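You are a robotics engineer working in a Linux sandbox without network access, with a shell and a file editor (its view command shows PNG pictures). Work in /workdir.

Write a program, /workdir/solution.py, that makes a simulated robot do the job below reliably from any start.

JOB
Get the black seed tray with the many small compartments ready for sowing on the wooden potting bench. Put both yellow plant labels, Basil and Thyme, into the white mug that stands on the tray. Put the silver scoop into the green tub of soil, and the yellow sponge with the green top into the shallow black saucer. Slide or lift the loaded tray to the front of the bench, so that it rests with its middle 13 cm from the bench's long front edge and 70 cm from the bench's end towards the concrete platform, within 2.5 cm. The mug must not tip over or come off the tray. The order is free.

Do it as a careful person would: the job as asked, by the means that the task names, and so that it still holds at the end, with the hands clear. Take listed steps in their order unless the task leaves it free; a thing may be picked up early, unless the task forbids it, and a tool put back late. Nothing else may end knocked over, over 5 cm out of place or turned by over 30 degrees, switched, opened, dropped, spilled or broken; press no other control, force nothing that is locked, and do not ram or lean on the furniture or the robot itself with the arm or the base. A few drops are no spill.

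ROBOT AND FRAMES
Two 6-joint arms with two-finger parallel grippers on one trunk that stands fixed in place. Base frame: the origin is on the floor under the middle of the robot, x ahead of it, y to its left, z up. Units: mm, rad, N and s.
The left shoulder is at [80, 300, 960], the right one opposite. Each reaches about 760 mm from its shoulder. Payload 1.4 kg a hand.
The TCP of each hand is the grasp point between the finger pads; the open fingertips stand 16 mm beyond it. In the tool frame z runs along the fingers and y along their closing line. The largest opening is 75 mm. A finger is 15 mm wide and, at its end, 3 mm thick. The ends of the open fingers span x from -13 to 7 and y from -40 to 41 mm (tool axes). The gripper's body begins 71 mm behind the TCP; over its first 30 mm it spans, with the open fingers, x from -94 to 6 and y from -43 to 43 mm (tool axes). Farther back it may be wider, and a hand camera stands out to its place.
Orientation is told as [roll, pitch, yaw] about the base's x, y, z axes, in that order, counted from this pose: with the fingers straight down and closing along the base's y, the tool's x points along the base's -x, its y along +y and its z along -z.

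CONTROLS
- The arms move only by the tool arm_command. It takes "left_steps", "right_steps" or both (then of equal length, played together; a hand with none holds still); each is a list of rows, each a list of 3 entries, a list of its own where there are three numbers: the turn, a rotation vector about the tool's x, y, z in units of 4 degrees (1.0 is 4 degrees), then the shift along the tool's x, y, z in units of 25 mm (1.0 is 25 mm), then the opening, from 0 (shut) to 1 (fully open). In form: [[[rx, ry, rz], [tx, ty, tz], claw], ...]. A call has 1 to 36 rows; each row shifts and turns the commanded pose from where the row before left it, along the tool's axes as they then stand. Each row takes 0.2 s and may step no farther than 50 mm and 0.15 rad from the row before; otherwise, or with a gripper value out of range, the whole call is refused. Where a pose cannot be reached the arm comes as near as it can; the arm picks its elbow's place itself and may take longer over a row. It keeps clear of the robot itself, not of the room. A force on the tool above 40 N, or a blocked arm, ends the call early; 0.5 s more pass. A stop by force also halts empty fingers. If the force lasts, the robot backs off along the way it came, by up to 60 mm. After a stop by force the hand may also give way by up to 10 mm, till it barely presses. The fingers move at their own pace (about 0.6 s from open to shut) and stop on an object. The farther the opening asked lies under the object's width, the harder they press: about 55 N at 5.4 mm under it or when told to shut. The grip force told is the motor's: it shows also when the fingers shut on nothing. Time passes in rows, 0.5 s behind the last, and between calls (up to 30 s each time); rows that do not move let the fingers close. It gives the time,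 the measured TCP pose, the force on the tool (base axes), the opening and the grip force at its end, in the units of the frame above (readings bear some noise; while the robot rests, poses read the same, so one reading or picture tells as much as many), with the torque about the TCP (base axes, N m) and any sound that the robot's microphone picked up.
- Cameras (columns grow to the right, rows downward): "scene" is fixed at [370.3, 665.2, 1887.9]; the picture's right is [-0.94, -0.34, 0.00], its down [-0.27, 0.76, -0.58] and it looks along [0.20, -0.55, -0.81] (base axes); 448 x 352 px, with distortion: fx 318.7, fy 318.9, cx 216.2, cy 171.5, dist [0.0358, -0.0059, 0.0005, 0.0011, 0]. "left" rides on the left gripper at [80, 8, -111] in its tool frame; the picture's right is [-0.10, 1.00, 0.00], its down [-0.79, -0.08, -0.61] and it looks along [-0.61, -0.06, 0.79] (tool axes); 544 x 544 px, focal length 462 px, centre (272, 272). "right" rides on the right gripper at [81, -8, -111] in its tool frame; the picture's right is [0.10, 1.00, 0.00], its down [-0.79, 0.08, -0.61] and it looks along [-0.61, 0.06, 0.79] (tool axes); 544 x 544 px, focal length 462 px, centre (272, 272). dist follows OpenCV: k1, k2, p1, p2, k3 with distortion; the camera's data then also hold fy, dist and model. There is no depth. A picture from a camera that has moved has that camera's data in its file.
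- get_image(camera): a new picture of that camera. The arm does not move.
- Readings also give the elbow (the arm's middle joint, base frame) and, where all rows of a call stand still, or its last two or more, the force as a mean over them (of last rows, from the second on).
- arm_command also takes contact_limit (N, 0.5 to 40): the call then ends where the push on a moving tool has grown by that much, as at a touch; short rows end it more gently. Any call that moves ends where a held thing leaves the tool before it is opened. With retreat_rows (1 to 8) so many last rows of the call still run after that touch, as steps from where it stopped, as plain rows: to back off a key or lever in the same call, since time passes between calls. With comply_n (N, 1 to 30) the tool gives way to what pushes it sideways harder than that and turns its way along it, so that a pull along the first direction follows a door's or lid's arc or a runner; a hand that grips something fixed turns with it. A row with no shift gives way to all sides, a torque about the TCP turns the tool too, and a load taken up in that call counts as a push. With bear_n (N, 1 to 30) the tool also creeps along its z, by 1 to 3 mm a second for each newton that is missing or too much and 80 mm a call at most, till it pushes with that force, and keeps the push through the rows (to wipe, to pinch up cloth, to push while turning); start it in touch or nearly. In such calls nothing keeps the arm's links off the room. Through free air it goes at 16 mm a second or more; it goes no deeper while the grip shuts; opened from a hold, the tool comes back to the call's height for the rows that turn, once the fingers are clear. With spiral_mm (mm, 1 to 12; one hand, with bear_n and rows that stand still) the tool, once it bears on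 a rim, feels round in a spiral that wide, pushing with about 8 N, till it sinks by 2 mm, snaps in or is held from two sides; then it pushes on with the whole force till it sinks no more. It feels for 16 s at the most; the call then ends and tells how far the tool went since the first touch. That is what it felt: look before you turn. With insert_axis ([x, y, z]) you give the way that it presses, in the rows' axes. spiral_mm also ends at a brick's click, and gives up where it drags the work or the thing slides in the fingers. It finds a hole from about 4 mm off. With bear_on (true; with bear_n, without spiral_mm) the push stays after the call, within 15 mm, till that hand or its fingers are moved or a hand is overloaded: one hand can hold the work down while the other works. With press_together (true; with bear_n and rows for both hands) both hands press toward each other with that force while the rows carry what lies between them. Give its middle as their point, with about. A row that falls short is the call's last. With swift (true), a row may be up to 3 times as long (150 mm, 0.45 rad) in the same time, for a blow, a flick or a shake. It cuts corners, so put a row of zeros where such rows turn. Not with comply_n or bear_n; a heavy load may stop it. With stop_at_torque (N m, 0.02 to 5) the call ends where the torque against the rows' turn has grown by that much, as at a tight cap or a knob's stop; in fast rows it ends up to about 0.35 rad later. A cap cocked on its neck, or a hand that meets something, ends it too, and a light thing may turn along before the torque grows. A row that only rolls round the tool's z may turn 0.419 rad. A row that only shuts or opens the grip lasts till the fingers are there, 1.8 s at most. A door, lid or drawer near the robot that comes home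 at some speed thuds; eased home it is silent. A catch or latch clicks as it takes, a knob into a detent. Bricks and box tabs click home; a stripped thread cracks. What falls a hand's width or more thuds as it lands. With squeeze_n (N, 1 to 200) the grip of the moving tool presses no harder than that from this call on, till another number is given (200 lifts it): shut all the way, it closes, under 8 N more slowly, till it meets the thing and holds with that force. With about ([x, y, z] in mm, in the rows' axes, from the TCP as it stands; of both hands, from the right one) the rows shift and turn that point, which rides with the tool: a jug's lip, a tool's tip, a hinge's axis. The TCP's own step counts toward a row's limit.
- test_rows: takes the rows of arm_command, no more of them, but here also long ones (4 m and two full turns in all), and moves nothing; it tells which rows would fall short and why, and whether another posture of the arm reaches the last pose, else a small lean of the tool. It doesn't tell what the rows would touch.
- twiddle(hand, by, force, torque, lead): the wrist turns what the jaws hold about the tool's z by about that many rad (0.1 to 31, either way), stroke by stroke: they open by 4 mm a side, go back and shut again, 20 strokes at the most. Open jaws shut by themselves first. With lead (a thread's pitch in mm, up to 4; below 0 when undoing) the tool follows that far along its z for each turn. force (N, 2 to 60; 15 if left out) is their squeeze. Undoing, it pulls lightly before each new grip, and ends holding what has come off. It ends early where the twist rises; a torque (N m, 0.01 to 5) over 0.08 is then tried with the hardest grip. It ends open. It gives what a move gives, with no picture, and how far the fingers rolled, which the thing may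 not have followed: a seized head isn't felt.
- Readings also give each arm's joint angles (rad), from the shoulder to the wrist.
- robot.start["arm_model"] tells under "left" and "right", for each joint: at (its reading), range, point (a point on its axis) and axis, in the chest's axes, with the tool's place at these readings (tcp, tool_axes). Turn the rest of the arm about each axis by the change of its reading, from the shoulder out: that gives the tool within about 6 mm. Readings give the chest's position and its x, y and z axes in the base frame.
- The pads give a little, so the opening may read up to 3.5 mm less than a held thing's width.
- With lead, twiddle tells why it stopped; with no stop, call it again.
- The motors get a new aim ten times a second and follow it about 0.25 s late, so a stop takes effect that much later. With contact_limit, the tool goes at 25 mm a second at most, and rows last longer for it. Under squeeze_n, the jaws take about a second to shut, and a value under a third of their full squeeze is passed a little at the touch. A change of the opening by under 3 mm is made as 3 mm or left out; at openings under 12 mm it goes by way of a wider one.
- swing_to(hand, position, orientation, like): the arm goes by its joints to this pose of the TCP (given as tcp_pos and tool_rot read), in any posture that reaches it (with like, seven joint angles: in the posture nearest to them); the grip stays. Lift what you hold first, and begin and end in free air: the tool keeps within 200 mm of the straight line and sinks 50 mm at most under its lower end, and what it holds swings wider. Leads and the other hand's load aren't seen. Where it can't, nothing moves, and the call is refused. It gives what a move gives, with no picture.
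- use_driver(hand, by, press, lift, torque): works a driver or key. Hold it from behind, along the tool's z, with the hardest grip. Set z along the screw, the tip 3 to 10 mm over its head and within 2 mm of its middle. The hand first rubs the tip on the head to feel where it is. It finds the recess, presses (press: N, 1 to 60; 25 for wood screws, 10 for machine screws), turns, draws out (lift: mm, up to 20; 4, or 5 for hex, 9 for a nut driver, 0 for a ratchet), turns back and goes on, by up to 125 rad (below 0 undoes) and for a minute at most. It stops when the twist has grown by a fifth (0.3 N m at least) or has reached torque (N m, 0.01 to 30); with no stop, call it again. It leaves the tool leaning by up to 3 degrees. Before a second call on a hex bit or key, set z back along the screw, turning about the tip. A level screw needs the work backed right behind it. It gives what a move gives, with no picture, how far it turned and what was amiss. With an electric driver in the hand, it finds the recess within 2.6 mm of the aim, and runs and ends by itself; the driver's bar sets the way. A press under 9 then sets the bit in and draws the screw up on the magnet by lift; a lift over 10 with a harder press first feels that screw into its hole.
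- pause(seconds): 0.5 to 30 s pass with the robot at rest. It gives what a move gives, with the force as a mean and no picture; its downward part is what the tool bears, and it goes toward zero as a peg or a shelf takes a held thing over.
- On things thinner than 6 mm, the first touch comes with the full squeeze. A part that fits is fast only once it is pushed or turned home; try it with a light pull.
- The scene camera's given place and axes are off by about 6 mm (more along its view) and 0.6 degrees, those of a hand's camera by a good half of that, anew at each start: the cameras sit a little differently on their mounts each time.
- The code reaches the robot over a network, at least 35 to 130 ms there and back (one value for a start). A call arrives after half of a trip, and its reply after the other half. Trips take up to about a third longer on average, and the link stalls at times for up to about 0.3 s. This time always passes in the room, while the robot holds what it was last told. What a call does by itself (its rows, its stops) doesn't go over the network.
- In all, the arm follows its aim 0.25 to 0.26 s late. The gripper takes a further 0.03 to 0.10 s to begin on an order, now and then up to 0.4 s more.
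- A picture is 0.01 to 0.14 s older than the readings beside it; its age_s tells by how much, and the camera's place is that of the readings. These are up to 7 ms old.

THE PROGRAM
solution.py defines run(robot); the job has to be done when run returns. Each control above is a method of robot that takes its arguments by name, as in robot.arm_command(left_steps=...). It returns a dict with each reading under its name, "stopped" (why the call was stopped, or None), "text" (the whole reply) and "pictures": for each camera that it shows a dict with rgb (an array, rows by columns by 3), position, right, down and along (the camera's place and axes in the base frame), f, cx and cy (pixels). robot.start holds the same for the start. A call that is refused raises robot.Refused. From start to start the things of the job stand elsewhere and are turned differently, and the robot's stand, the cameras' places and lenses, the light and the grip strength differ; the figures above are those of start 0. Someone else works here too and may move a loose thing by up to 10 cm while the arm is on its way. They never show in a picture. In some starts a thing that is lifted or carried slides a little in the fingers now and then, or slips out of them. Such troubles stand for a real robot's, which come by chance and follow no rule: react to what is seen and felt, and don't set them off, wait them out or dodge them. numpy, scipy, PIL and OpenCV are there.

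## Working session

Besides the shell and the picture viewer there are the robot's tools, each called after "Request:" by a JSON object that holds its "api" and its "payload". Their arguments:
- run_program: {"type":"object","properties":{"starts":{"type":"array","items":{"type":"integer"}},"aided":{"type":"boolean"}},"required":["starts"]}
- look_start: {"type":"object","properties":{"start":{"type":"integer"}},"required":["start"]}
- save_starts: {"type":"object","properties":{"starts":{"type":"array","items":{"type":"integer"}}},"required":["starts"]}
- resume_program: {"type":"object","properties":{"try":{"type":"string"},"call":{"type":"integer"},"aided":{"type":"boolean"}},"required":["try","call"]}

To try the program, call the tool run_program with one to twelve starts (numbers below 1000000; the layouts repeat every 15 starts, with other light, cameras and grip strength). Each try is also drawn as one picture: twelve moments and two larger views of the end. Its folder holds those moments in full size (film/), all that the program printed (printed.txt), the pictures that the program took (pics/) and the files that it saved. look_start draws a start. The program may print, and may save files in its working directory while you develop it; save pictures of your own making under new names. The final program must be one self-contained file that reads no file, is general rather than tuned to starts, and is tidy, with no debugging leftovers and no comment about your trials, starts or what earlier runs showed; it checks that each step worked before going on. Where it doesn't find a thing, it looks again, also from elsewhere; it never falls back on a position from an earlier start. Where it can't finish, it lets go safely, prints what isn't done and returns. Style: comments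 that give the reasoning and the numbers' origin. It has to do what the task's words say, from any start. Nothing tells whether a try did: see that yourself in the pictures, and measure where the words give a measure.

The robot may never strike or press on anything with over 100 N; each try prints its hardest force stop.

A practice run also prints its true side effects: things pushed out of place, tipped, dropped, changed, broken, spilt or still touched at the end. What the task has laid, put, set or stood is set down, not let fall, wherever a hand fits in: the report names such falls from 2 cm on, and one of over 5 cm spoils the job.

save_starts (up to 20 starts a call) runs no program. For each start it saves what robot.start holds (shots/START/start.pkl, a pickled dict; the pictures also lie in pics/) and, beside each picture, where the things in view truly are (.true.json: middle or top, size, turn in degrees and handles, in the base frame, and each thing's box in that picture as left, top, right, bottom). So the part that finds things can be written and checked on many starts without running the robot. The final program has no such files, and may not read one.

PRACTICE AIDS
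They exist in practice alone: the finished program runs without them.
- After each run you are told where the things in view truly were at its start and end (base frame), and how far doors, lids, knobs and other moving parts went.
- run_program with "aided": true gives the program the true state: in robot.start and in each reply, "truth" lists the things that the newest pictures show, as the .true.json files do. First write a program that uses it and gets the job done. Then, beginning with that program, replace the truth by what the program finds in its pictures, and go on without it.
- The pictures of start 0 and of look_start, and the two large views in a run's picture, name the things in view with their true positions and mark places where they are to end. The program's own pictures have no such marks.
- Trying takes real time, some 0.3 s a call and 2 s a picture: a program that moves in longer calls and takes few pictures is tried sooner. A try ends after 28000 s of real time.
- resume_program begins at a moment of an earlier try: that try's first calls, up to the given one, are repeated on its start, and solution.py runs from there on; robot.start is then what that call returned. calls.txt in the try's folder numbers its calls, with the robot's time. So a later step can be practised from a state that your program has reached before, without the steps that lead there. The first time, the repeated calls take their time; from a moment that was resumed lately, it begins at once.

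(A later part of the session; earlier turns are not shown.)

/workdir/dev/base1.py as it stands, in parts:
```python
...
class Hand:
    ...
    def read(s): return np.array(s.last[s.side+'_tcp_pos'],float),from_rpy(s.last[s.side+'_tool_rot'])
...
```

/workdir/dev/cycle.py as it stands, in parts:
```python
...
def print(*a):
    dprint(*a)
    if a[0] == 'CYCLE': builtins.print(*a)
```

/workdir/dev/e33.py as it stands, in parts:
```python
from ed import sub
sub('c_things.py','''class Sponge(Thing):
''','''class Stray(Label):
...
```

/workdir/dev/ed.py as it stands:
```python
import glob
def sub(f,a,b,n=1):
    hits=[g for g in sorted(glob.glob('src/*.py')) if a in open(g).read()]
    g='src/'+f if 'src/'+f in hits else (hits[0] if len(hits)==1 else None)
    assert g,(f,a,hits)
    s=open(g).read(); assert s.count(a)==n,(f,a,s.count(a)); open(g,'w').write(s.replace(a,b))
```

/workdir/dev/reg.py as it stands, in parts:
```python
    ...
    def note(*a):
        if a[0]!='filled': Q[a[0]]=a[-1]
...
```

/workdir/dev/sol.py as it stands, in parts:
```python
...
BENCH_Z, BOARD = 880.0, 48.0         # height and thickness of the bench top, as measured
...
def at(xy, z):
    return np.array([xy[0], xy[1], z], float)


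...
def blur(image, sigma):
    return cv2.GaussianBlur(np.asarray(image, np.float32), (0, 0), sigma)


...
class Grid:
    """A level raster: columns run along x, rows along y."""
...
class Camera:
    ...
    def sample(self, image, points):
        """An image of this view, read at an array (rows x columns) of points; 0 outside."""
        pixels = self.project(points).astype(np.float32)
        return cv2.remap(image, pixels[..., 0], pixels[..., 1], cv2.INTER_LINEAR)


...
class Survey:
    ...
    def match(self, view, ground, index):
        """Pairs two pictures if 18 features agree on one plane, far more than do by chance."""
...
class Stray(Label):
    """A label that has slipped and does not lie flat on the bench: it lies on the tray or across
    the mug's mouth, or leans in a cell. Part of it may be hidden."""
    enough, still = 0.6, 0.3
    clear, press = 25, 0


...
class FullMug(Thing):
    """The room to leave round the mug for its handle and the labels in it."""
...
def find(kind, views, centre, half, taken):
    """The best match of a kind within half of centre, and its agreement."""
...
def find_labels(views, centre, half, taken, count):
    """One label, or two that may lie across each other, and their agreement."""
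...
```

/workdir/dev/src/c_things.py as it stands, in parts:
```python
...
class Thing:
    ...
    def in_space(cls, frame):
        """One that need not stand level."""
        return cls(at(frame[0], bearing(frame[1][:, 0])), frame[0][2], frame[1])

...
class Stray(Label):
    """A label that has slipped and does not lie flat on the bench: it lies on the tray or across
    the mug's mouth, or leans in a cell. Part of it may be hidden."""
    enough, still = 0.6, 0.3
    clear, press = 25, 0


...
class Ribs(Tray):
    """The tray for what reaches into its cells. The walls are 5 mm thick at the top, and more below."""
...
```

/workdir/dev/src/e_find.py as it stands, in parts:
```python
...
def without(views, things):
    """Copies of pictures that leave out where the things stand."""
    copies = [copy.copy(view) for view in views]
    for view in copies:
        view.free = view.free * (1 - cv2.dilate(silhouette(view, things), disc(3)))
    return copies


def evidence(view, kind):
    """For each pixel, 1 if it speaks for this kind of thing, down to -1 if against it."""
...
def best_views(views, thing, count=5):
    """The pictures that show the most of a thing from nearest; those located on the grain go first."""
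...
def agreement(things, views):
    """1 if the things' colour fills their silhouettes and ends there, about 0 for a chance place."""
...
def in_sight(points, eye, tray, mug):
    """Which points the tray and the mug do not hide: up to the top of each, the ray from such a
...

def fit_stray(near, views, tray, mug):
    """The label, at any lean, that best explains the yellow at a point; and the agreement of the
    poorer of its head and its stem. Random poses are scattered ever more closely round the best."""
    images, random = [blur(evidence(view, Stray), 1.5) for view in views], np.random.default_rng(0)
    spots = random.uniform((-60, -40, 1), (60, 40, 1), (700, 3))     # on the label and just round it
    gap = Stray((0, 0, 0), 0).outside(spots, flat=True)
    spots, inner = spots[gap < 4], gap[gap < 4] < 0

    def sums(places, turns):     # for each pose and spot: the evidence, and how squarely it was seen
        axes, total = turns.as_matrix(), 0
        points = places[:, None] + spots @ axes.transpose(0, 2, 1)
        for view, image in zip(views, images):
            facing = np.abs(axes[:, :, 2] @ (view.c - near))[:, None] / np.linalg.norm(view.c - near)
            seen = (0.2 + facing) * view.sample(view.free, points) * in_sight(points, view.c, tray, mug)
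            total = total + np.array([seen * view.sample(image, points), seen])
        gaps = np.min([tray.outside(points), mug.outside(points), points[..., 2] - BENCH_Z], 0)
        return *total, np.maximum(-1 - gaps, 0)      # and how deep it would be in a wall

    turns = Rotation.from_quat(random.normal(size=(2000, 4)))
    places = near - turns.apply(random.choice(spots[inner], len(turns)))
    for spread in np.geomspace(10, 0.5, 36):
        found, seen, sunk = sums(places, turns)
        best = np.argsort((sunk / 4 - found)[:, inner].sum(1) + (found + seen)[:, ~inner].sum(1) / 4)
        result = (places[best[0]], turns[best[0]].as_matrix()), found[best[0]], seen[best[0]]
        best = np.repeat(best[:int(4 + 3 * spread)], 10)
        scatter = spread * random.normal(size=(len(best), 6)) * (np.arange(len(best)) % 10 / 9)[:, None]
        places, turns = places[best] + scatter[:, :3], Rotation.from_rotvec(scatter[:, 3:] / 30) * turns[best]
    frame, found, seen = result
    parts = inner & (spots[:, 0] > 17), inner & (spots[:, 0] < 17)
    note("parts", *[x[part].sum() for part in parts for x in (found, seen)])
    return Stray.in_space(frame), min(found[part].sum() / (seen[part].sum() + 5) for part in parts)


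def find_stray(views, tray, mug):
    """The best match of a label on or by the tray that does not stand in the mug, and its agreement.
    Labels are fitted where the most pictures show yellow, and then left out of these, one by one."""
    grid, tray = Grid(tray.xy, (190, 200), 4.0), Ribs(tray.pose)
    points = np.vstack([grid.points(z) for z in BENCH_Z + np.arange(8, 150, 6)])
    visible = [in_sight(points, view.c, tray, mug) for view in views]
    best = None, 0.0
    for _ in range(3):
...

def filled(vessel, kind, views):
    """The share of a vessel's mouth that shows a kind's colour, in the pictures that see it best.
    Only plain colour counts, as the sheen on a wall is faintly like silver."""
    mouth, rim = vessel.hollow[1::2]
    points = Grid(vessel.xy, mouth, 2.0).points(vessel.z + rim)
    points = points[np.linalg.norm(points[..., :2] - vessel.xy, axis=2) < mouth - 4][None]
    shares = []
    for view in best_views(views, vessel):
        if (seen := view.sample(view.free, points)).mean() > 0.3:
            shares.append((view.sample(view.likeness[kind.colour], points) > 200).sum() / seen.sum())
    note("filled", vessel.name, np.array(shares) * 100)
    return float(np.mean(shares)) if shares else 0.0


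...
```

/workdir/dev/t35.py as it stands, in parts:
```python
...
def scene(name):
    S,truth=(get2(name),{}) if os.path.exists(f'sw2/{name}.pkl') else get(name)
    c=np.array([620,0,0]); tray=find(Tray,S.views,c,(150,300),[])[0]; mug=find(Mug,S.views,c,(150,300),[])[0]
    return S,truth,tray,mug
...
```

View /workdir/dev/b.png

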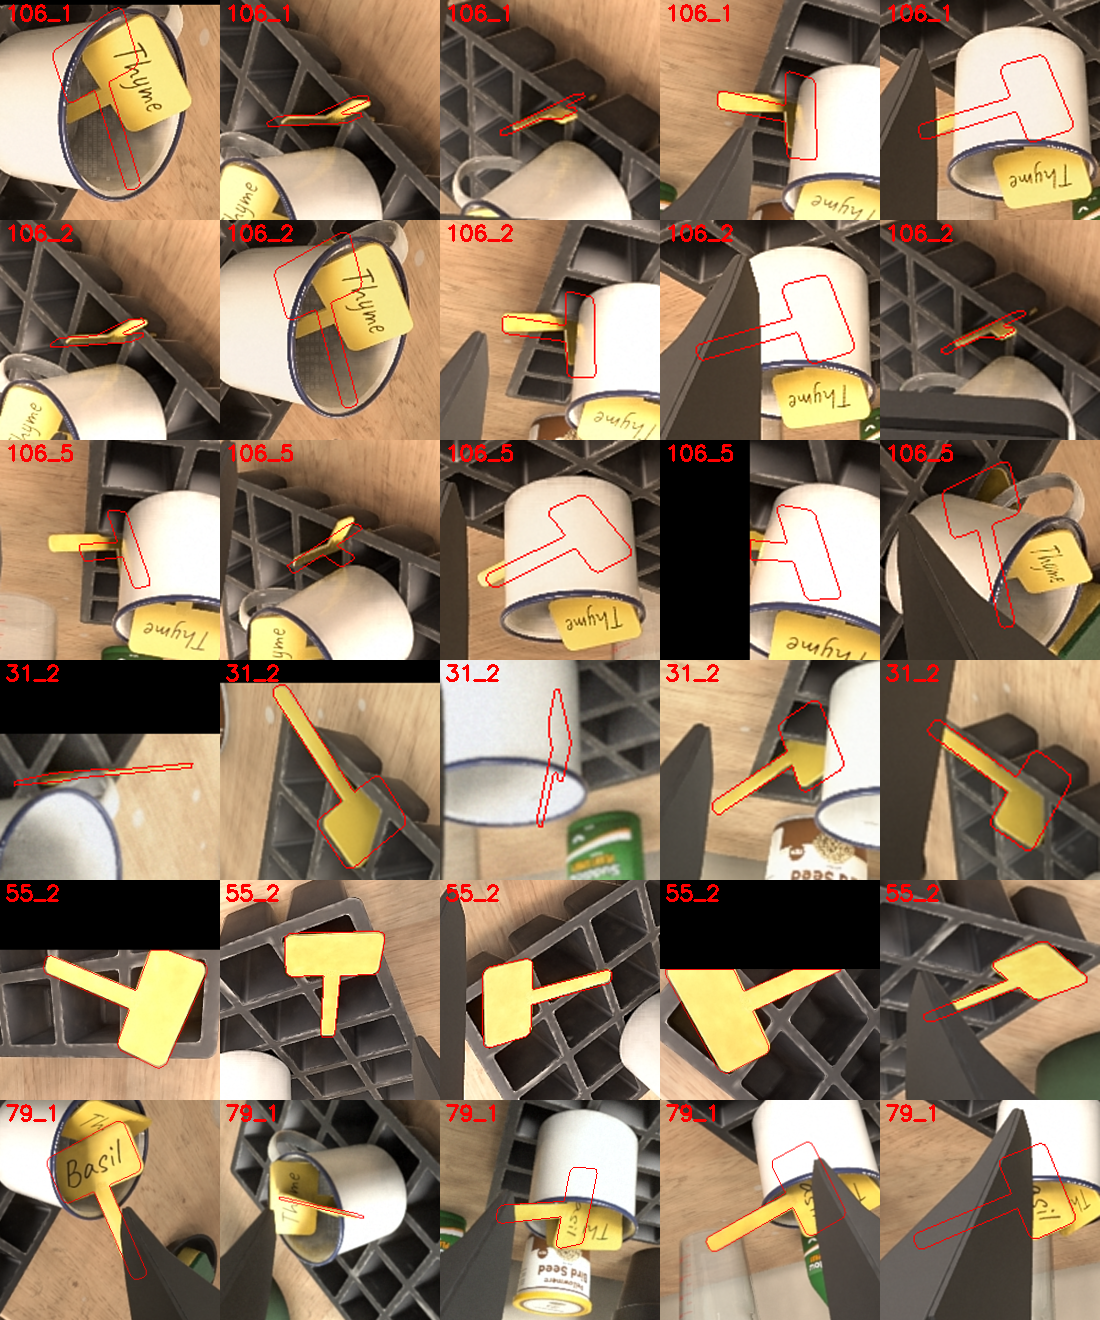

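```bash
cd /workdir/dev; python3 - <<'E'
s=open('src/e_find.py').read()
i=s.index('def fit_stray('); j=s.index('def filled(')
new='''def fit_stray(near, views, tray, mug):
    """The label, at any lean, that best explains the yellow at a point; and the agreement of its
    head and of its stem. Random poses are scattered ever more closely round the best."""
    images, random = [blur(evidence(view, Stray), 1) for view in views], np.random.default_rng(0)
    shape = Stray((0, 0, 0), 0)
    spots = random.uniform((-60, -40, 1), (60, 40, 1), (700, 3))
    spots = spots[shape.outside(spots) < 4]                  # on the label and just round it
    inner = shape.outside(spots) < 0

    def sums(points, normals):   # for each pose and spot: the evidence, and how squarely it was seen
        total = 0
        for view, image in zip(views, images):
            facing = np.abs(normals @ (view.c - near))[:, None] / np.linalg.norm(view.c - near)
            seen = (0.2 + facing) * view.sample(view.free, points) * in_sight(points, view.c, tray, mug)
            total = total + np.array([seen * view.sample(image, points), seen])
        return total

    def unlikely(points):        # it rests on something, and passes through nothing
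        gaps = np.min([tray.outside(points), mug.outside(points), points[..., 2] - BENCH_Z], 0)
        return np.maximum(-gaps, 0).sum(1) + 10 * np.maximum(gaps.min(1) - 3, 0)

    turns = Rotation.from_quat(random.normal(size=(2000, 4)))
    places = near - turns.apply(random.choice(spots[inner], len(turns)))
    for spread in np.geomspace(10, 0.5, 36):
        axes = turns.as_matrix()
        points = places[:, None] + spots @ axes.transpose(0, 2, 1)
        found, seen = sums(points, axes[:, :, 2])
        astray = np.maximum(shape.outside(turns.apply(near - places, inverse=True)) - 8, 0)
        best = np.argsort((found + seen)[:, ~inner].sum(1) / 4 - found[:, inner].sum(1)
                          + unlikely(points[:, inner]) + 30 * astray)
        result = (places[best[0]], axes[best[0]]), found[best[0]], seen[best[0]]
        best = np.repeat(best[:int(4 + 3 * spread)], 10)
        scatter = spread * random.normal(size=(len(best), 6)) * (np.arange(len(best)) % 10 / 9)[:, None]
        places, turns = places[best] + scatter[:, :3], Rotation.from_rotvec(scatter[:, 3:] / 30) * turns[best]
    frame, found, seen = result
    parts = inner & (spots[:, 0] > 17), inner & (spots[:, 0] < 17)
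    return Stray.in_space(frame), [found[part].sum() / (seen[part].sum() + 5) for part in parts]


def find_stray(views, tray, mug):
    """The best match of a label on or by the tray that does not stand in the mug, and its agreement.
    It is sought where the most pictures show yellow, leaving out the labels that prove to be in the mug."""
    grid, tray = Grid(tray.xy, (190, 200), 4.0), Ribs(tray.pose)
    points = np.vstack([grid.points(z) for z in BENCH_Z + np.arange(8, 150, 6)])
    visible = [in_sight(points, view.c, tray, mug) for view in views]
    best, untried = (None, 0.0), True
    for _ in range(4):
        votes = untried * sum(seen * view.sample(blur(evidence(view, Stray), 1.5), points)
                              for view, seen in zip(views, visible))
        if votes.max() < 1.5:
            break
        near = points[np.unravel_index(votes.argmax(), votes.shape)]
        untried &= np.linalg.norm(points - near, axis=-1) > 25
        label, (head, stem) = fit_stray(near, best_views(views, Stray(at(near, 0), near[2]), 9), tray, mug)
        middle = label.frame()[0]        # of one that stands in the mug, it lies 17 mm or more under the rim
        in_mug = mug.outside(middle, flat=True) < 0 and middle[2] < mug.z + mug.hollow[3] - 8
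        note("stray", near, votes.max(), middle, label.axes[:, 0] * 100, label.axes[:, 2] * 100, head, stem, in_mug)
        if not in_mug:
            best = max(best, (label, min(head, stem)), key=lambda match: match[1])
        elif head > Stray.enough:
            views = without(views, [label])
    return best


'''
open('src/e_find.py','w').write(s[:i]+new+s[j:])
from ed import sub
sub('c_things.py','''    clear, press = 25, 0
''','''    clear, press, drags = 30, 0, ()

    def outside(self, points, flat=False):
        """Unlike what stands on the bench, it has room beneath it."""
        below = -(points - self.frame()[0]) @ self.axes[:, 2]
        return np.maximum(super().outside(points), below)
''')
E
python3 build.py; time python3 t35.py 040_start106_1 040_start106_2 040_start106_5 017_start31_2 026_start79_1 026_start79_2 2>&1 | tail -50
```

```text
040_start106_1 []
   stray [ 630.   77. 1008.] 6.0 [606.  56. 979.] [62. -2. 78.] [ 78.   9. -62.] 0.94 0.37 True
   stray [634. -19. 948.] 4.19 [640.  31. 960.] [ 23. -72. -65.] [-80.  24. -55.] 0.39 -0.29 True
   stray [654.   9. 930.] 3.99 [647.   1. 934.] [ 50.  74. -44.] [ 74. -63. -22.] 0.61 0.84 False
   stray [678.  37. 930.] 2.66 [651.   1. 935.] [ 54.  75. -38.] [-78.  62.  11.] 0.66 0.83 False
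  -> 0.66 26s
040_start106_2 []
   stray [650.  53. 984.] 4.96 [643.  60. 969.] [-17. -10.  98.] [98.  5. 17.] 0.75 0.34 True
   stray [638. -11. 942.] 4.0 [670.  30. 960.] [-37. -56. -74.] [-74.  66. -14.] 0.55 -0.57 False
   stray [626. -31. 954.] 3.94 [620.  17. 964.] [ 40. -74. -54.] [-74.   9. -67.] 0.48 -0.41 True
   stray [654.  13. 930.] 2.98 [646.  -0. 935.] [ 49.  74. -46.] [ 77. -61. -16.] 0.63 0.81 False
  -> 0.63 24s
040_start106_5 []
   stray [ 624. -122. 1002.] 7.0 [ 606. -113.  980.] [62.  2. 78.] [ 77.  12. -62.] 0.92 0.38 True
   stray [ 632. -194.  948.] 6.23 [ 627. -147.  953.] [ 29. -94. -20.] [-67.  -5. -74.] 0.68 0.23 True
   stray [ 680. -130.  930.] 2.0 [ 646. -158.  942.] [ 72.  48. -50.] [-60.  79. -11.] 0.46 0.22 False
   stray [ 812.  118. 1026.] 1.53 [796.  86. 978.] [45. 39. 80.] [ 10.  87. -48.] -0.36 -0.86 False
  -> 0.22 24s
017_start31_2 [([560.0, -170.0, 881.0], 0.0, 0), ([744.0, 7.0, 933.0], -29.0, 86)]
   stray [743.  14. 936.] 4.29 [745.  13. 934.] [-72.  56. -41.] [-63. -78.   3.] 0.63 0.83 False
   stray [719.  34. 924.] 3.93 [745.  13. 933.] [-71.  56. -42.] [-64. -77.   5.] 0.61 0.82 False
   stray [715.   6. 942.] 3.76 [733.   2. 944.] [-67.  60. -44.] [-66. -75.  -1.] 0.56 0.47 False
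   stray [699.  26. 942.] 3.0 [739.  11. 935.] [-84.  43. -33.] [-51. -84.  20.] 0.58 0.77 False
  -> 0.63 25s
026_start79_1 []
   stray [ 590.   75. 1014.] 5.76 [578.  33. 978.] [56. 36. 75.] [-68. -32.  66.] 0.92 0.4 True
   stray [ 562.   19. 1002.] 2.53 [ 557.    4. 1015.] [ 50.  75. -43.] [-63.  66.  42.] 0.84 0.85 False
   stray [594.  -1. 996.] 2.0 [ 566.   -6. 1006.] [ 55.  54. -64.] [ 34. -84. -43.] 0.72 0.47 False
   stray [ 578.   31. 1026.] 2.0 [ 558.    5. 1015.] [ 51.  76. -41.] [-67.  65.  36.] 0.82 0.83 False
  -> 0.84 20s
026_start79_2 []
   stray [ 573.   63. 1008.] 4.99 [571.  36. 982.] [64. 29. 71.] [ 62.  35. -70.] 0.92 0.49 True
   stray [ 545.  -17. 1026.] 3.0 [ 558.    5. 1015.] [ 54.  72. -44.] [-60.  69.  39.] 0.68 0.91 False
   stray [601.   7. 996.] 3.0 [568.  24. 973.] [ 46. -47.  75.] [ 26. -74. -62.] 0.41 0.59 True
   stray [ 565.   -1. 1014.] 2.35 [ 559.    4. 1015.] [ 56.  70. -44.] [-58.  71.  40.] 0.64 0.91 False
  -> 0.68 23s
real	2m46.131s
user	2m41.689s
sys	0m5.670s
```

View /workdir/dev/b.png

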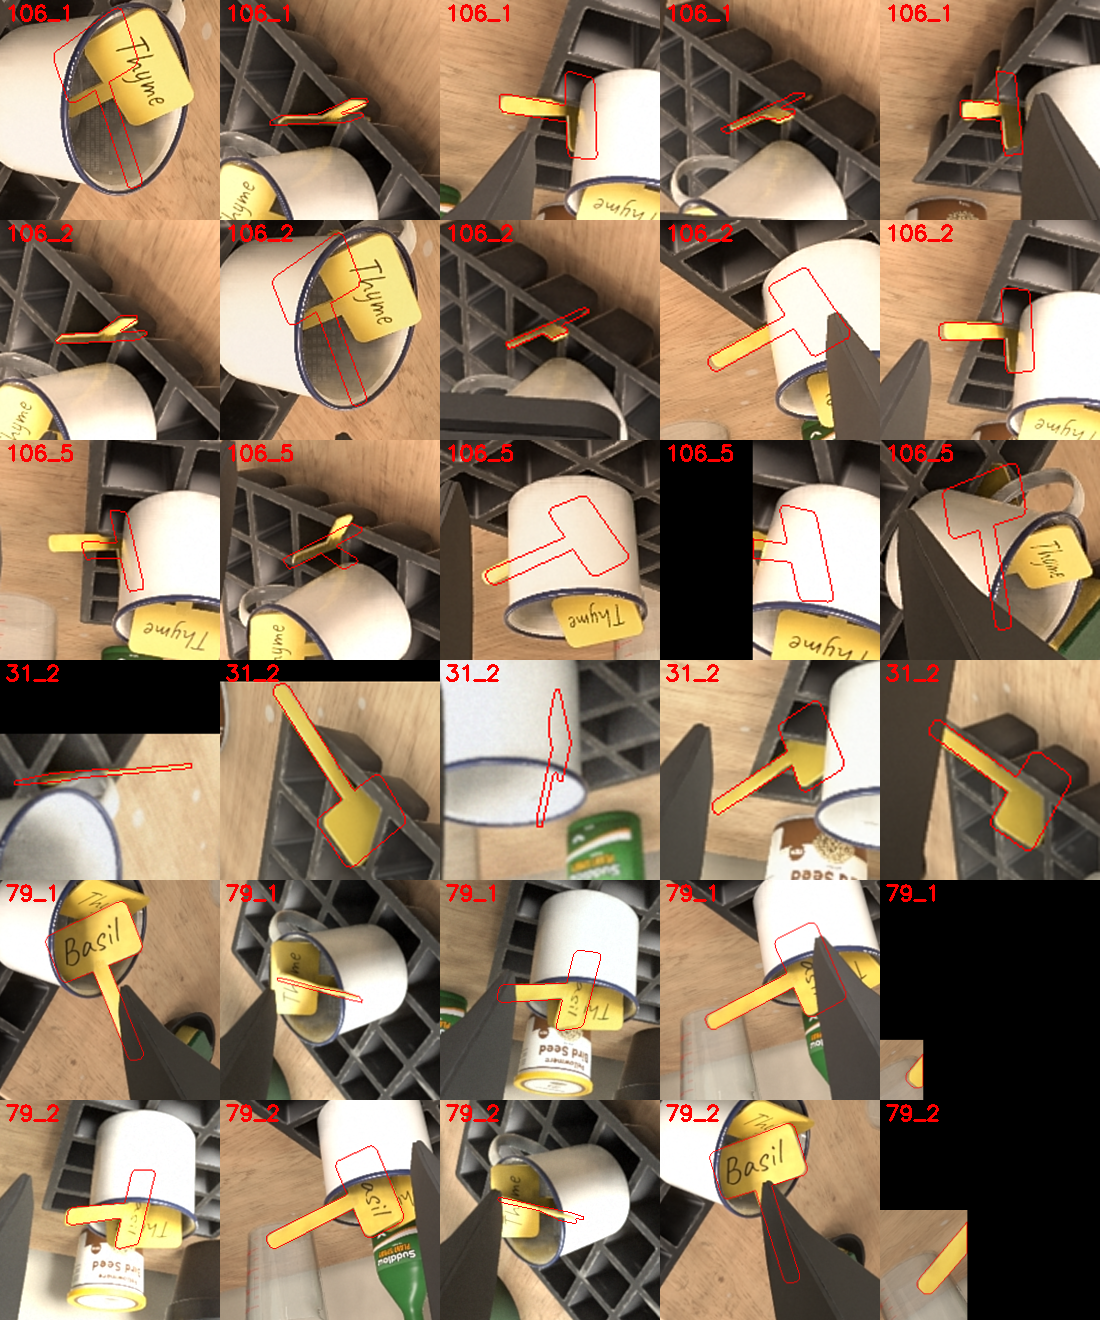

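```bash
cd /workdir/dev; python3 - <<'E'
from ed import sub
sub('e_find.py','''            seen = (0.2 + facing) * view.sample(view.free, points) * in_sight(points, view.c, tray, mug)
            total = total + np.array([seen * view.sample(image, points), seen])
''','''            seen = view.sample(view.free, points) * in_sight(points, view.c, tray, mug)
            shown = view.sample(image, points)       # even edge on, it has to lie over yellow
            total = total + seen * np.array([facing * shown + 0.2 * np.minimum(shown, 0), facing + 0 * shown])
''')
sub('e_find.py','''        return np.maximum(-gaps, 0).sum(1) + 10 * np.maximum(gaps.min(1) - 3, 0)
''','''        side = mug.outside(points, flat=True) * (points[..., 2] < mug.z + mug.hollow[3] - 4)
        through = np.minimum((side < -5).sum(1), (side > 2).sum(1))
        return np.maximum(-1 - gaps, 0).sum(1) + 10 * through + 10 * np.maximum(gaps.min(1) - 3, 0)
''')
E
python3 build.py; (python3 t35.py 040_start106_1 040_start106_2 040_start106_3 040_start106_4 040_start106_5  2>&1 | tail -50) & sed 's/b.png/a.png/' t35.py > t35b.py; python3 t35b.py 017_start31_2 026_start79_1 026_start79_2 019_start55_2 > o2.txt 2>&1; wait; cat o2.txt
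```

```text
040_start106_1 []
   stray [ 630.   77. 1008.] 6.0 [608.  56. 978.] [59. -1. 80.] [ 80.   6. -59.] 0.93 0.27 True
   stray [634. -19. 948.] 4.19 [649.   1. 932.] [ 49.  75. -45.] [-73.  64.  27.] 0.56 0.8 False
   stray [654.   9. 930.] 3.99 [651.   0. 934.] [ 54.  75. -39.] [-78.  62.  12.] 0.53 0.78 False
   stray [678.  37. 930.] 2.66 [652.   0. 934.] [ 54.  75. -39.] [-78.  61.   9.] 0.56 0.77 False
  -> 0.56 23s
040_start106_2 []
   stray [650.  53. 984.] 4.96 [615.  39. 968.] [70. 23. 68.] [ 70. -40. -59.] 0.65 -0.13 True
   stray [638. -11. 942.] 4.0 [653.  34. 952.] [-11. -82. -56.] [ 78. -42.  47.] 0.4 -0.93 False
   stray [626. -31. 954.] 3.94 [648.   1. 934.] [ 50.  74. -45.] [ 77. -62. -16.] 0.6 0.83 False
   stray [ 642.   73. 1014.] 3.67 [607.  56. 979.] [56.  1. 83.] [ 83.   0. -56.] 0.65 0.15 True
  -> 0.6 20s
040_start106_3 []
   stray [644.  44. 996.] 6.0 [616.  53. 976.] [65. -2. 76.] [-76.   3.  65.] 0.8 0.18 True
   stray [624. -36. 954.] 5.56 [651.   2. 932.] [ 49.  75. -45.] [ 75. -62. -22.] 0.52 0.84 False
   stray [640. -20. 942.] 4.42 [649.  -1. 934.] [ 52.  74. -43.] [-72.  65.  24.] 0.63 0.77 False
   stray [652.   0. 930.] 3.47 [652.   1. 931.] [ 50.  75. -43.] [-74.  63.  23.] 0.66 0.76 False
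  -> 0.66 26s
040_start106_4 []
   stray [ 630.   77. 1002.] 6.0 [607.  56. 980.] [63. -3. 77.] [ 77.   8. -63.] 0.87 0.32 True
   stray [634. -19. 948.] 4.52 [649.   1. 933.] [ 50.  75. -43.] [-72.  64.  28.] 0.45 0.82 False
   stray [654.   9. 930.] 3.99 [649.   2. 933.] [ 49.  75. -44.] [ 75. -62. -22.] 0.49 0.8 False
   stray [674.  33. 924.] 2.2 [651.   0. 935.] [ 55.  75. -38.] [-78.  62.   9.] 0.51 0.78 False
  -> 0.51 25s
040_start106_5 []
   stray [ 624. -122. 1002.] 7.0 [ 608. -113.  978.] [58.  0. 82.] [ 81.  14. -57.] 0.92 0.37 True
   stray [ 632. -194.  948.] 6.23 [ 649. -166.  935.] [ 49.  72. -48.] [ 74. -64. -21.] 0.5 0.85 False
   stray [ 652. -170.  930.] 5.28 [ 650. -164.  933.] [ 47.  76. -45.] [ 73. -62. -29.] 0.39 0.85 False
   stray [ 688. -154.  912.] 3.0 [ 657. -124.  946.] [  5. -90. -42.] [-72.  26. -64.] 0.48 -0.57 False
  -> 0.5 28s
017_start31_2 [([560.0, -170.0, 881.0], 0.0, 0), ([744.0, 7.0, 933.0], -29.0, 86)]
   stray [743.  14. 936.] 4.29 [740.  11. 934.] [-84.  43. -32.] [-50. -84.  20.] 0.59 0.78 False
   stray [719.  34. 924.] 3.93 [745.  13. 933.] [-71.  56. -43.] [-65. -76.   9.] 0.56 0.82 False
   stray [715.   6. 942.] 3.76 [687.  46. 948.] [ 56. -59. -58.] [77. 63. 11.] 0.68 -0.44 False
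   stray [699.  26. 942.] 3.0 [740.  10. 935.] [-82.  45. -35.] [-53. -83.  17.] 0.55 0.8 False
  -> 0.59 24s
026_start79_1 []
   stray [ 590.   75. 1014.] 5.76 [573.  35. 981.] [64. 31. 70.] [ 64.  30. -71.] 0.92 0.53 True
   stray [594.  -1. 996.] 2.0 [ 567.   -6. 1008.] [ 51.  57. -64.] [ 12. -79. -60.] 0.72 0.35 False
   stray [ 590.   23. 1020.] 2.0 [ 558.    4. 1016.] [ 55.  70. -46.] [ 56. -72. -41.] 0.76 0.84 False
   stray [ 566.   39. 1026.] 2.0 [ 557.   10. 1028.] [ 36.  65. -67.] [ 84. -53.  -6.] 0.72 -0.17 False
  -> 0.76 22s
026_start79_2 []
   stray [ 573.   63. 1008.] 4.99 [572.  35. 982.] [63. 31. 71.] [ 62.  34. -70.] 0.92 0.44 True
   stray [ 545.  -17. 1026.] 3.0 [ 558.    4. 1015.] [ 54.  72. -44.] [-60.  69.  39.] 0.6 0.9 False
   stray [601.   7. 996.] 2.98 [ 573.   -6. 1004.] [ 44.  66. -61.] [ 48. -75. -46.] 0.58 0.41 False
   stray [ 589.   19. 1020.] 2.0 [ 558.    4. 1015.] [ 57.  68. -46.] [ 60. -72. -34.] 0.51 0.87 False
  -> 0.6 19s
019_start55_2 [([547.0, 186.0, 931.0], -107.0, 180), ([520.0, -180.0, 881.0], 0.0, 0)]
   stray [509. 203. 918.] 9.0 [535. 185. 927.] [-94.  33. -10.] [-18. -20.  96.] 0.84 0.66 False
   stray [497. 175. 936.] 9.0 [533. 185. 931.] [-95.  31.  -2.] [ -2.  -0. 100.] 0.95 0.86 False
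   stray [497. 223. 930.] 9.0 [533. 185. 932.] [-95.  31.  -1.] [ -2.  -4. 100.] 0.93 0.86 False
   stray [493. 199. 942.] 8.0 [533. 184. 934.] [-95.  30.  -1.] [   3.    6. -100.] 0.95 0.86 False
  -> 0.86 29s
```

View /workdir/dev/b.png

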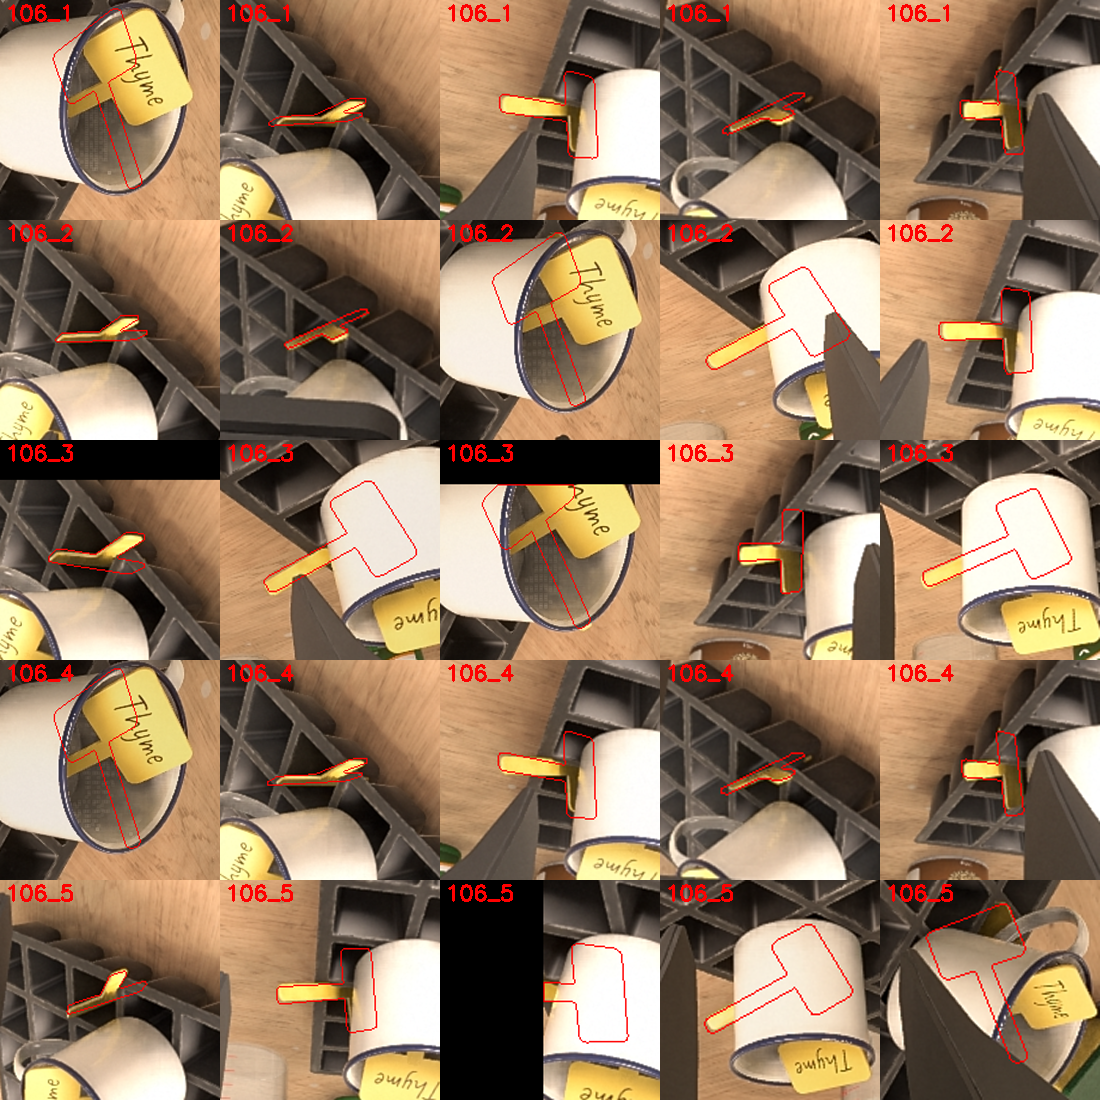

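```bash
cd /workdir/dev; python3 - <<'E'
s=open('src/e_find.py').read()
i=s.index('def fit_stray('); j=s.index('def filled(')
new='''def fit_stray(near, views, tray, mug):
    """The label, at any lean, that best explains the yellow at a point: its score, itself, and the
    agreement of its head and of its stem. Random poses are scattered ever more closely round the best."""
    images, random = [blur(evidence(view, Stray), 1) for view in views], np.random.default_rng(0)
    shape, spots = Stray((0, 0, 0), 0), random.uniform((-60, -40, 1), (60, 40, 1), (700, 3))
    spots = spots[shape.outside(spots) < 4]                  # on the label and just round it
    inner = shape.outside(spots) < 0

    def sums(points, normals):   # for each pose and spot: the evidence, and how squarely it was seen
        found = seen = 0
        for view, image in zip(views, images):
            facing = np.abs(normals @ (view.c - near))[:, None] / np.linalg.norm(view.c - near)
            visible = view.sample(view.free, points) * in_sight(points, view.c, tray, mug)
            shown = visible * view.sample(image, points)     # even edge on, it has to lie over yellow
            found, seen = found + facing * shown + 0.2 * np.minimum(shown, 0), seen + facing * visible
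        return found, seen

    def unlikely(points):        # it rests on something, and passes through nothing
        gaps = np.min([tray.outside(points), mug.outside(points), points[..., 2] - BENCH_Z], 0)
        side = mug.outside(points, flat=True) * (points[..., 2] < mug.z + mug.hollow[3] - 4)
        through = np.minimum((side < -5).sum(1), (side > 2).sum(1))
        return np.maximum(-1 - gaps, 0).sum(1) + 10 * through + 10 * np.maximum(gaps.min(1) - 3, 0)

    turns = Rotation.from_quat(random.normal(size=(2000, 4)))
    places = near - turns.apply(random.choice(spots[inner], len(turns)))
    for spread in np.geomspace(10, 0.5, 36):
        axes = turns.as_matrix()
        points = places[:, None] + spots @ axes.transpose(0, 2, 1)
        found, seen = sums(points, axes[:, :, 2])
        astray = np.maximum(shape.outside(turns.apply(near - places, inverse=True)) - 8, 0)
        scores = (found[:, inner].sum(1) - (found + seen)[:, ~inner].sum(1) / 4
                  - unlikely(points[:, inner]) - 30 * astray)
        best = np.repeat(np.argsort(-scores)[:int(5 + 3 * spread)], 10)
        scatter = spread * random.normal(size=(len(best), 6)) * (np.arange(len(best)) % 10 / 9)[:, None]
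        places = places[best] + scatter[:, :3]               # the first is the best one, unchanged
        turns = Rotation.from_rotvec(scatter[:, 3:] / 30) * turns[best]
    head, stem = (found[best[0], part].sum() / (seen[best[0], part].sum() + 5)
                  for part in (inner & (spots[:, 0] > 17), inner & (spots[:, 0] < 17)))
    return scores.max(), Stray.in_space((places[0], turns[0].as_matrix())), head, stem


def find_stray(views, tray, mug):
    """A label on or by the tray that does not stand in the mug, or None. It is sought where the
    most pictures show yellow, leaving out the labels that prove to be in the mug."""
    grid, tray = Grid(tray.xy, (190, 200), 4.0), Ribs(tray.pose)
    points = np.vstack([grid.points(z) for z in BENCH_Z + np.arange(8, 150, 6)])
    visible = [in_sight(points, view.c, tray, mug) for view in views]
    matches, untried = [(-np.inf, None)], True
    for _ in range(5):
        votes = untried * sum(seen * view.sample(blur(evidence(view, Stray), 1.5), points)
                              for view, seen in zip(views, visible))
        if votes.max() < 1.5:
            break
        near = points[np.unravel_index(votes.argmax(), votes.shape)]
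        untried &= np.linalg.norm(points - near, axis=-1) > 25
        some = best_views(views, Stray(at(near, 0), near[2]), 9)
        score, label, head, stem = fit_stray(near, some, tray, mug)
        middle = label.frame()[0]    # of one that stands in the mug, it lies 17 mm or more under the rim
        in_mug = mug.outside(middle, flat=True) < 0 and middle[2] < mug.z + mug.hollow[3] - 8
        note("stray", near, votes.max(), middle, label.axes[:, 0] * 100, label.axes[:, 2] * 100, score, head, stem, in_mug)
        if in_mug and head > Stray.enough:
            views = without(views, [label])
        elif not in_mug and min(stem, head + 0.3) > Stray.enough:    # a head in a cell is in the dark
            matches.append((score, label))
    return max(matches, key=lambda match: match[0])[1]


'''
open('src/e_find.py','w').write(s[:i]+new+s[j:])
from ed import sub
sub('c_things.py','enough, still = 0.6, 0.3\n    clear, press, drags','enough, still = 0.65, 0.25\n    clear, press, drags')
E
python3 build.py; mkdir -p fa; cp sol.py sw.py replay.py frompics.py mont.py t35.py fa/; cat > fa/t36.py <<'E'
from t35 import *
os.chdir('..')
for name in sys.argv[1:]:
  try:
    sol.note=lambda *a:None
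    S,truth,tray,mug=scene(name)
    sp,q=find(Sponge,S.views,np.array([640,-250,0]),(150,250),[tray]); views=without(S.views,[sp])
    L,q=find_labels(without(views,[tray,FullMug(mug.pose)]),np.array([620,-100,0]),(185,400),[tray],1)
    if q>0.75: print(name,'flat',flush=True); continue
    log=[]; sol.note=lambda *a:log.append((round(float(a[2]),1),int(a[6]),round(float(a[7]),2),round(float(a[8]),2),int(a[3][2])) if not a[9] else 'in')
    s=find_stray(views,tray,mug); print(name,'STRAY %s'%(s.frame()[0]-mug.frame()[0]) if s else '-',log,flush=True)
  except Exception as e: print(name,'ERR',repr(e)[:80],flush=True)
E
cd fa; N=($(cat ../names.txt)); echo ${#N[@]}; (OMP_NUM_THREADS=1 python3 t36.py ${N[@]:0:26} > o1.txt 2>&1 &) ; (OMP_NUM_THREADS=1 python3 t36.py ${N[@]:26} > o2.txt 2>&1 &) ; sleep 60; cat o1.txt o2.txt; cd ..; cat plan2.py; grep -n "note(\|check(\|state(" src/g_job.py src/d_hand.py | cut -c1-170
```

```text
51
014_start30_1 - ['in', 'in', 'in', (1.5, -315, -1.55, -1.54, 974)]
014_start31_2 - ['in', 'in']
018_start52_1 - ['in', 'in']
018_start56_1 - ['in', (2.0, 57, 0.44, -1.02, 1002), 'in']
019_start45_1 flat
# offline: run the planning of each step with a fake robot
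from plan1 import *
class Stop(Exception): pass
def dry(j,step):
    out=[]
    def note(*a):
        if a[0] in('drag','plan'): out.append(' '.join(str(np.round(x)) if not isinstance(x,str) else x for x in a))
    sol.note=note; sol.state=lambda *a:None
    def go(hand,pose,*a,**k):
        if out and out[-1].startswith('plan'): raise Stop
    j.go=go; j.park=lambda h:None; j.seen_again=lambda h,k,w:j.things[k]; j.search=lambda *a:None
    for h in j.hands:
        h.pose=lambda h=h:own_pose(h,PARKED)
        for m in('grip','move','settle','advance'): setattr(h,m,lambda *a,**k:None)
    t=time.process_time()
    try: step()
    except Stop: pass
    except Failed as e: out.append('FAILED %s'%e)
    return '; '.join(out)+' %.0fs'%(time.process_time()-t)
if __name__=='__main__':
  for n in map(int,sys.argv[2:]):
    j=job_of(n); r=[]
    if 'S' in sys.argv[1]: r.append(dry(j,j.put_sponge)); j.things[Sponge]=Sponge(j.things[Saucer].pose)
    if 'L' in sys.argv[1]:
        r.append(dry(j,j.put_labels)); j.things[Label]=j.under.pop(); j.in_mug=1; r.append(dry(j,j.put_labels))
    if 'C' in sys.argv[1]: r.append(dry(j,j.put_scoop))
    print(n,'\n     '.join(r),flush=True)
src/g_job.py:122:        note("corner", corner, sharpness, sum(view.located for view in views))
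src/g_job.py:160:            note(kind.name, thing and thing.pose, quality)
src/g_job.py:170:            note("labels", [label.pose for label in labels], quality)
src/g_job.py:231:            note("confirm handle", agreement([Handle(old.pose)], [view]))
src/g_job.py:236:        note("confirm", kind.name, after[0].pose - old.pose, agreement(before, [view]), quality, view.located)
src/g_job.py:277:            note("plan", hand.side, kind.name, grip.pose[0], np.degrees(Rotation.from_matrix(grip.pose[1] @ FINGERS_DOWN).as_euler("yxz")))
src/g_job.py:288:                state(hand, "touch")
src/g_job.py:293:                state(hand, "down")
src/g_job.py:296:                    state(hand, "shut")
src/g_job.py:344:        note("drag", kind.name, way, np.degrees(np.arccos(-start[1][2, 2])))
src/g_job.py:352:            state(hand, "pressed")
src/g_job.py:354:            state(hand, "dragged")
src/g_job.py:421:        state(hand, "above")
src/g_job.py:422:        check(self, "above", hand, vessel)
src/g_job.py:427:        state(hand, "inside")
src/g_job.py:430:        check(self, "released", hand, vessel)
src/g_job.py:491:        state(hand, "slid")
src/g_job.py:493:        state(hand, "relaxed")
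src/g_job.py:501:        note("tray way", self.tray_way())
src/d_hand.py:258:        note("route", [k for k, r in enumerate(routes) if r is route], best[0], [end[1] for end in ends])
```

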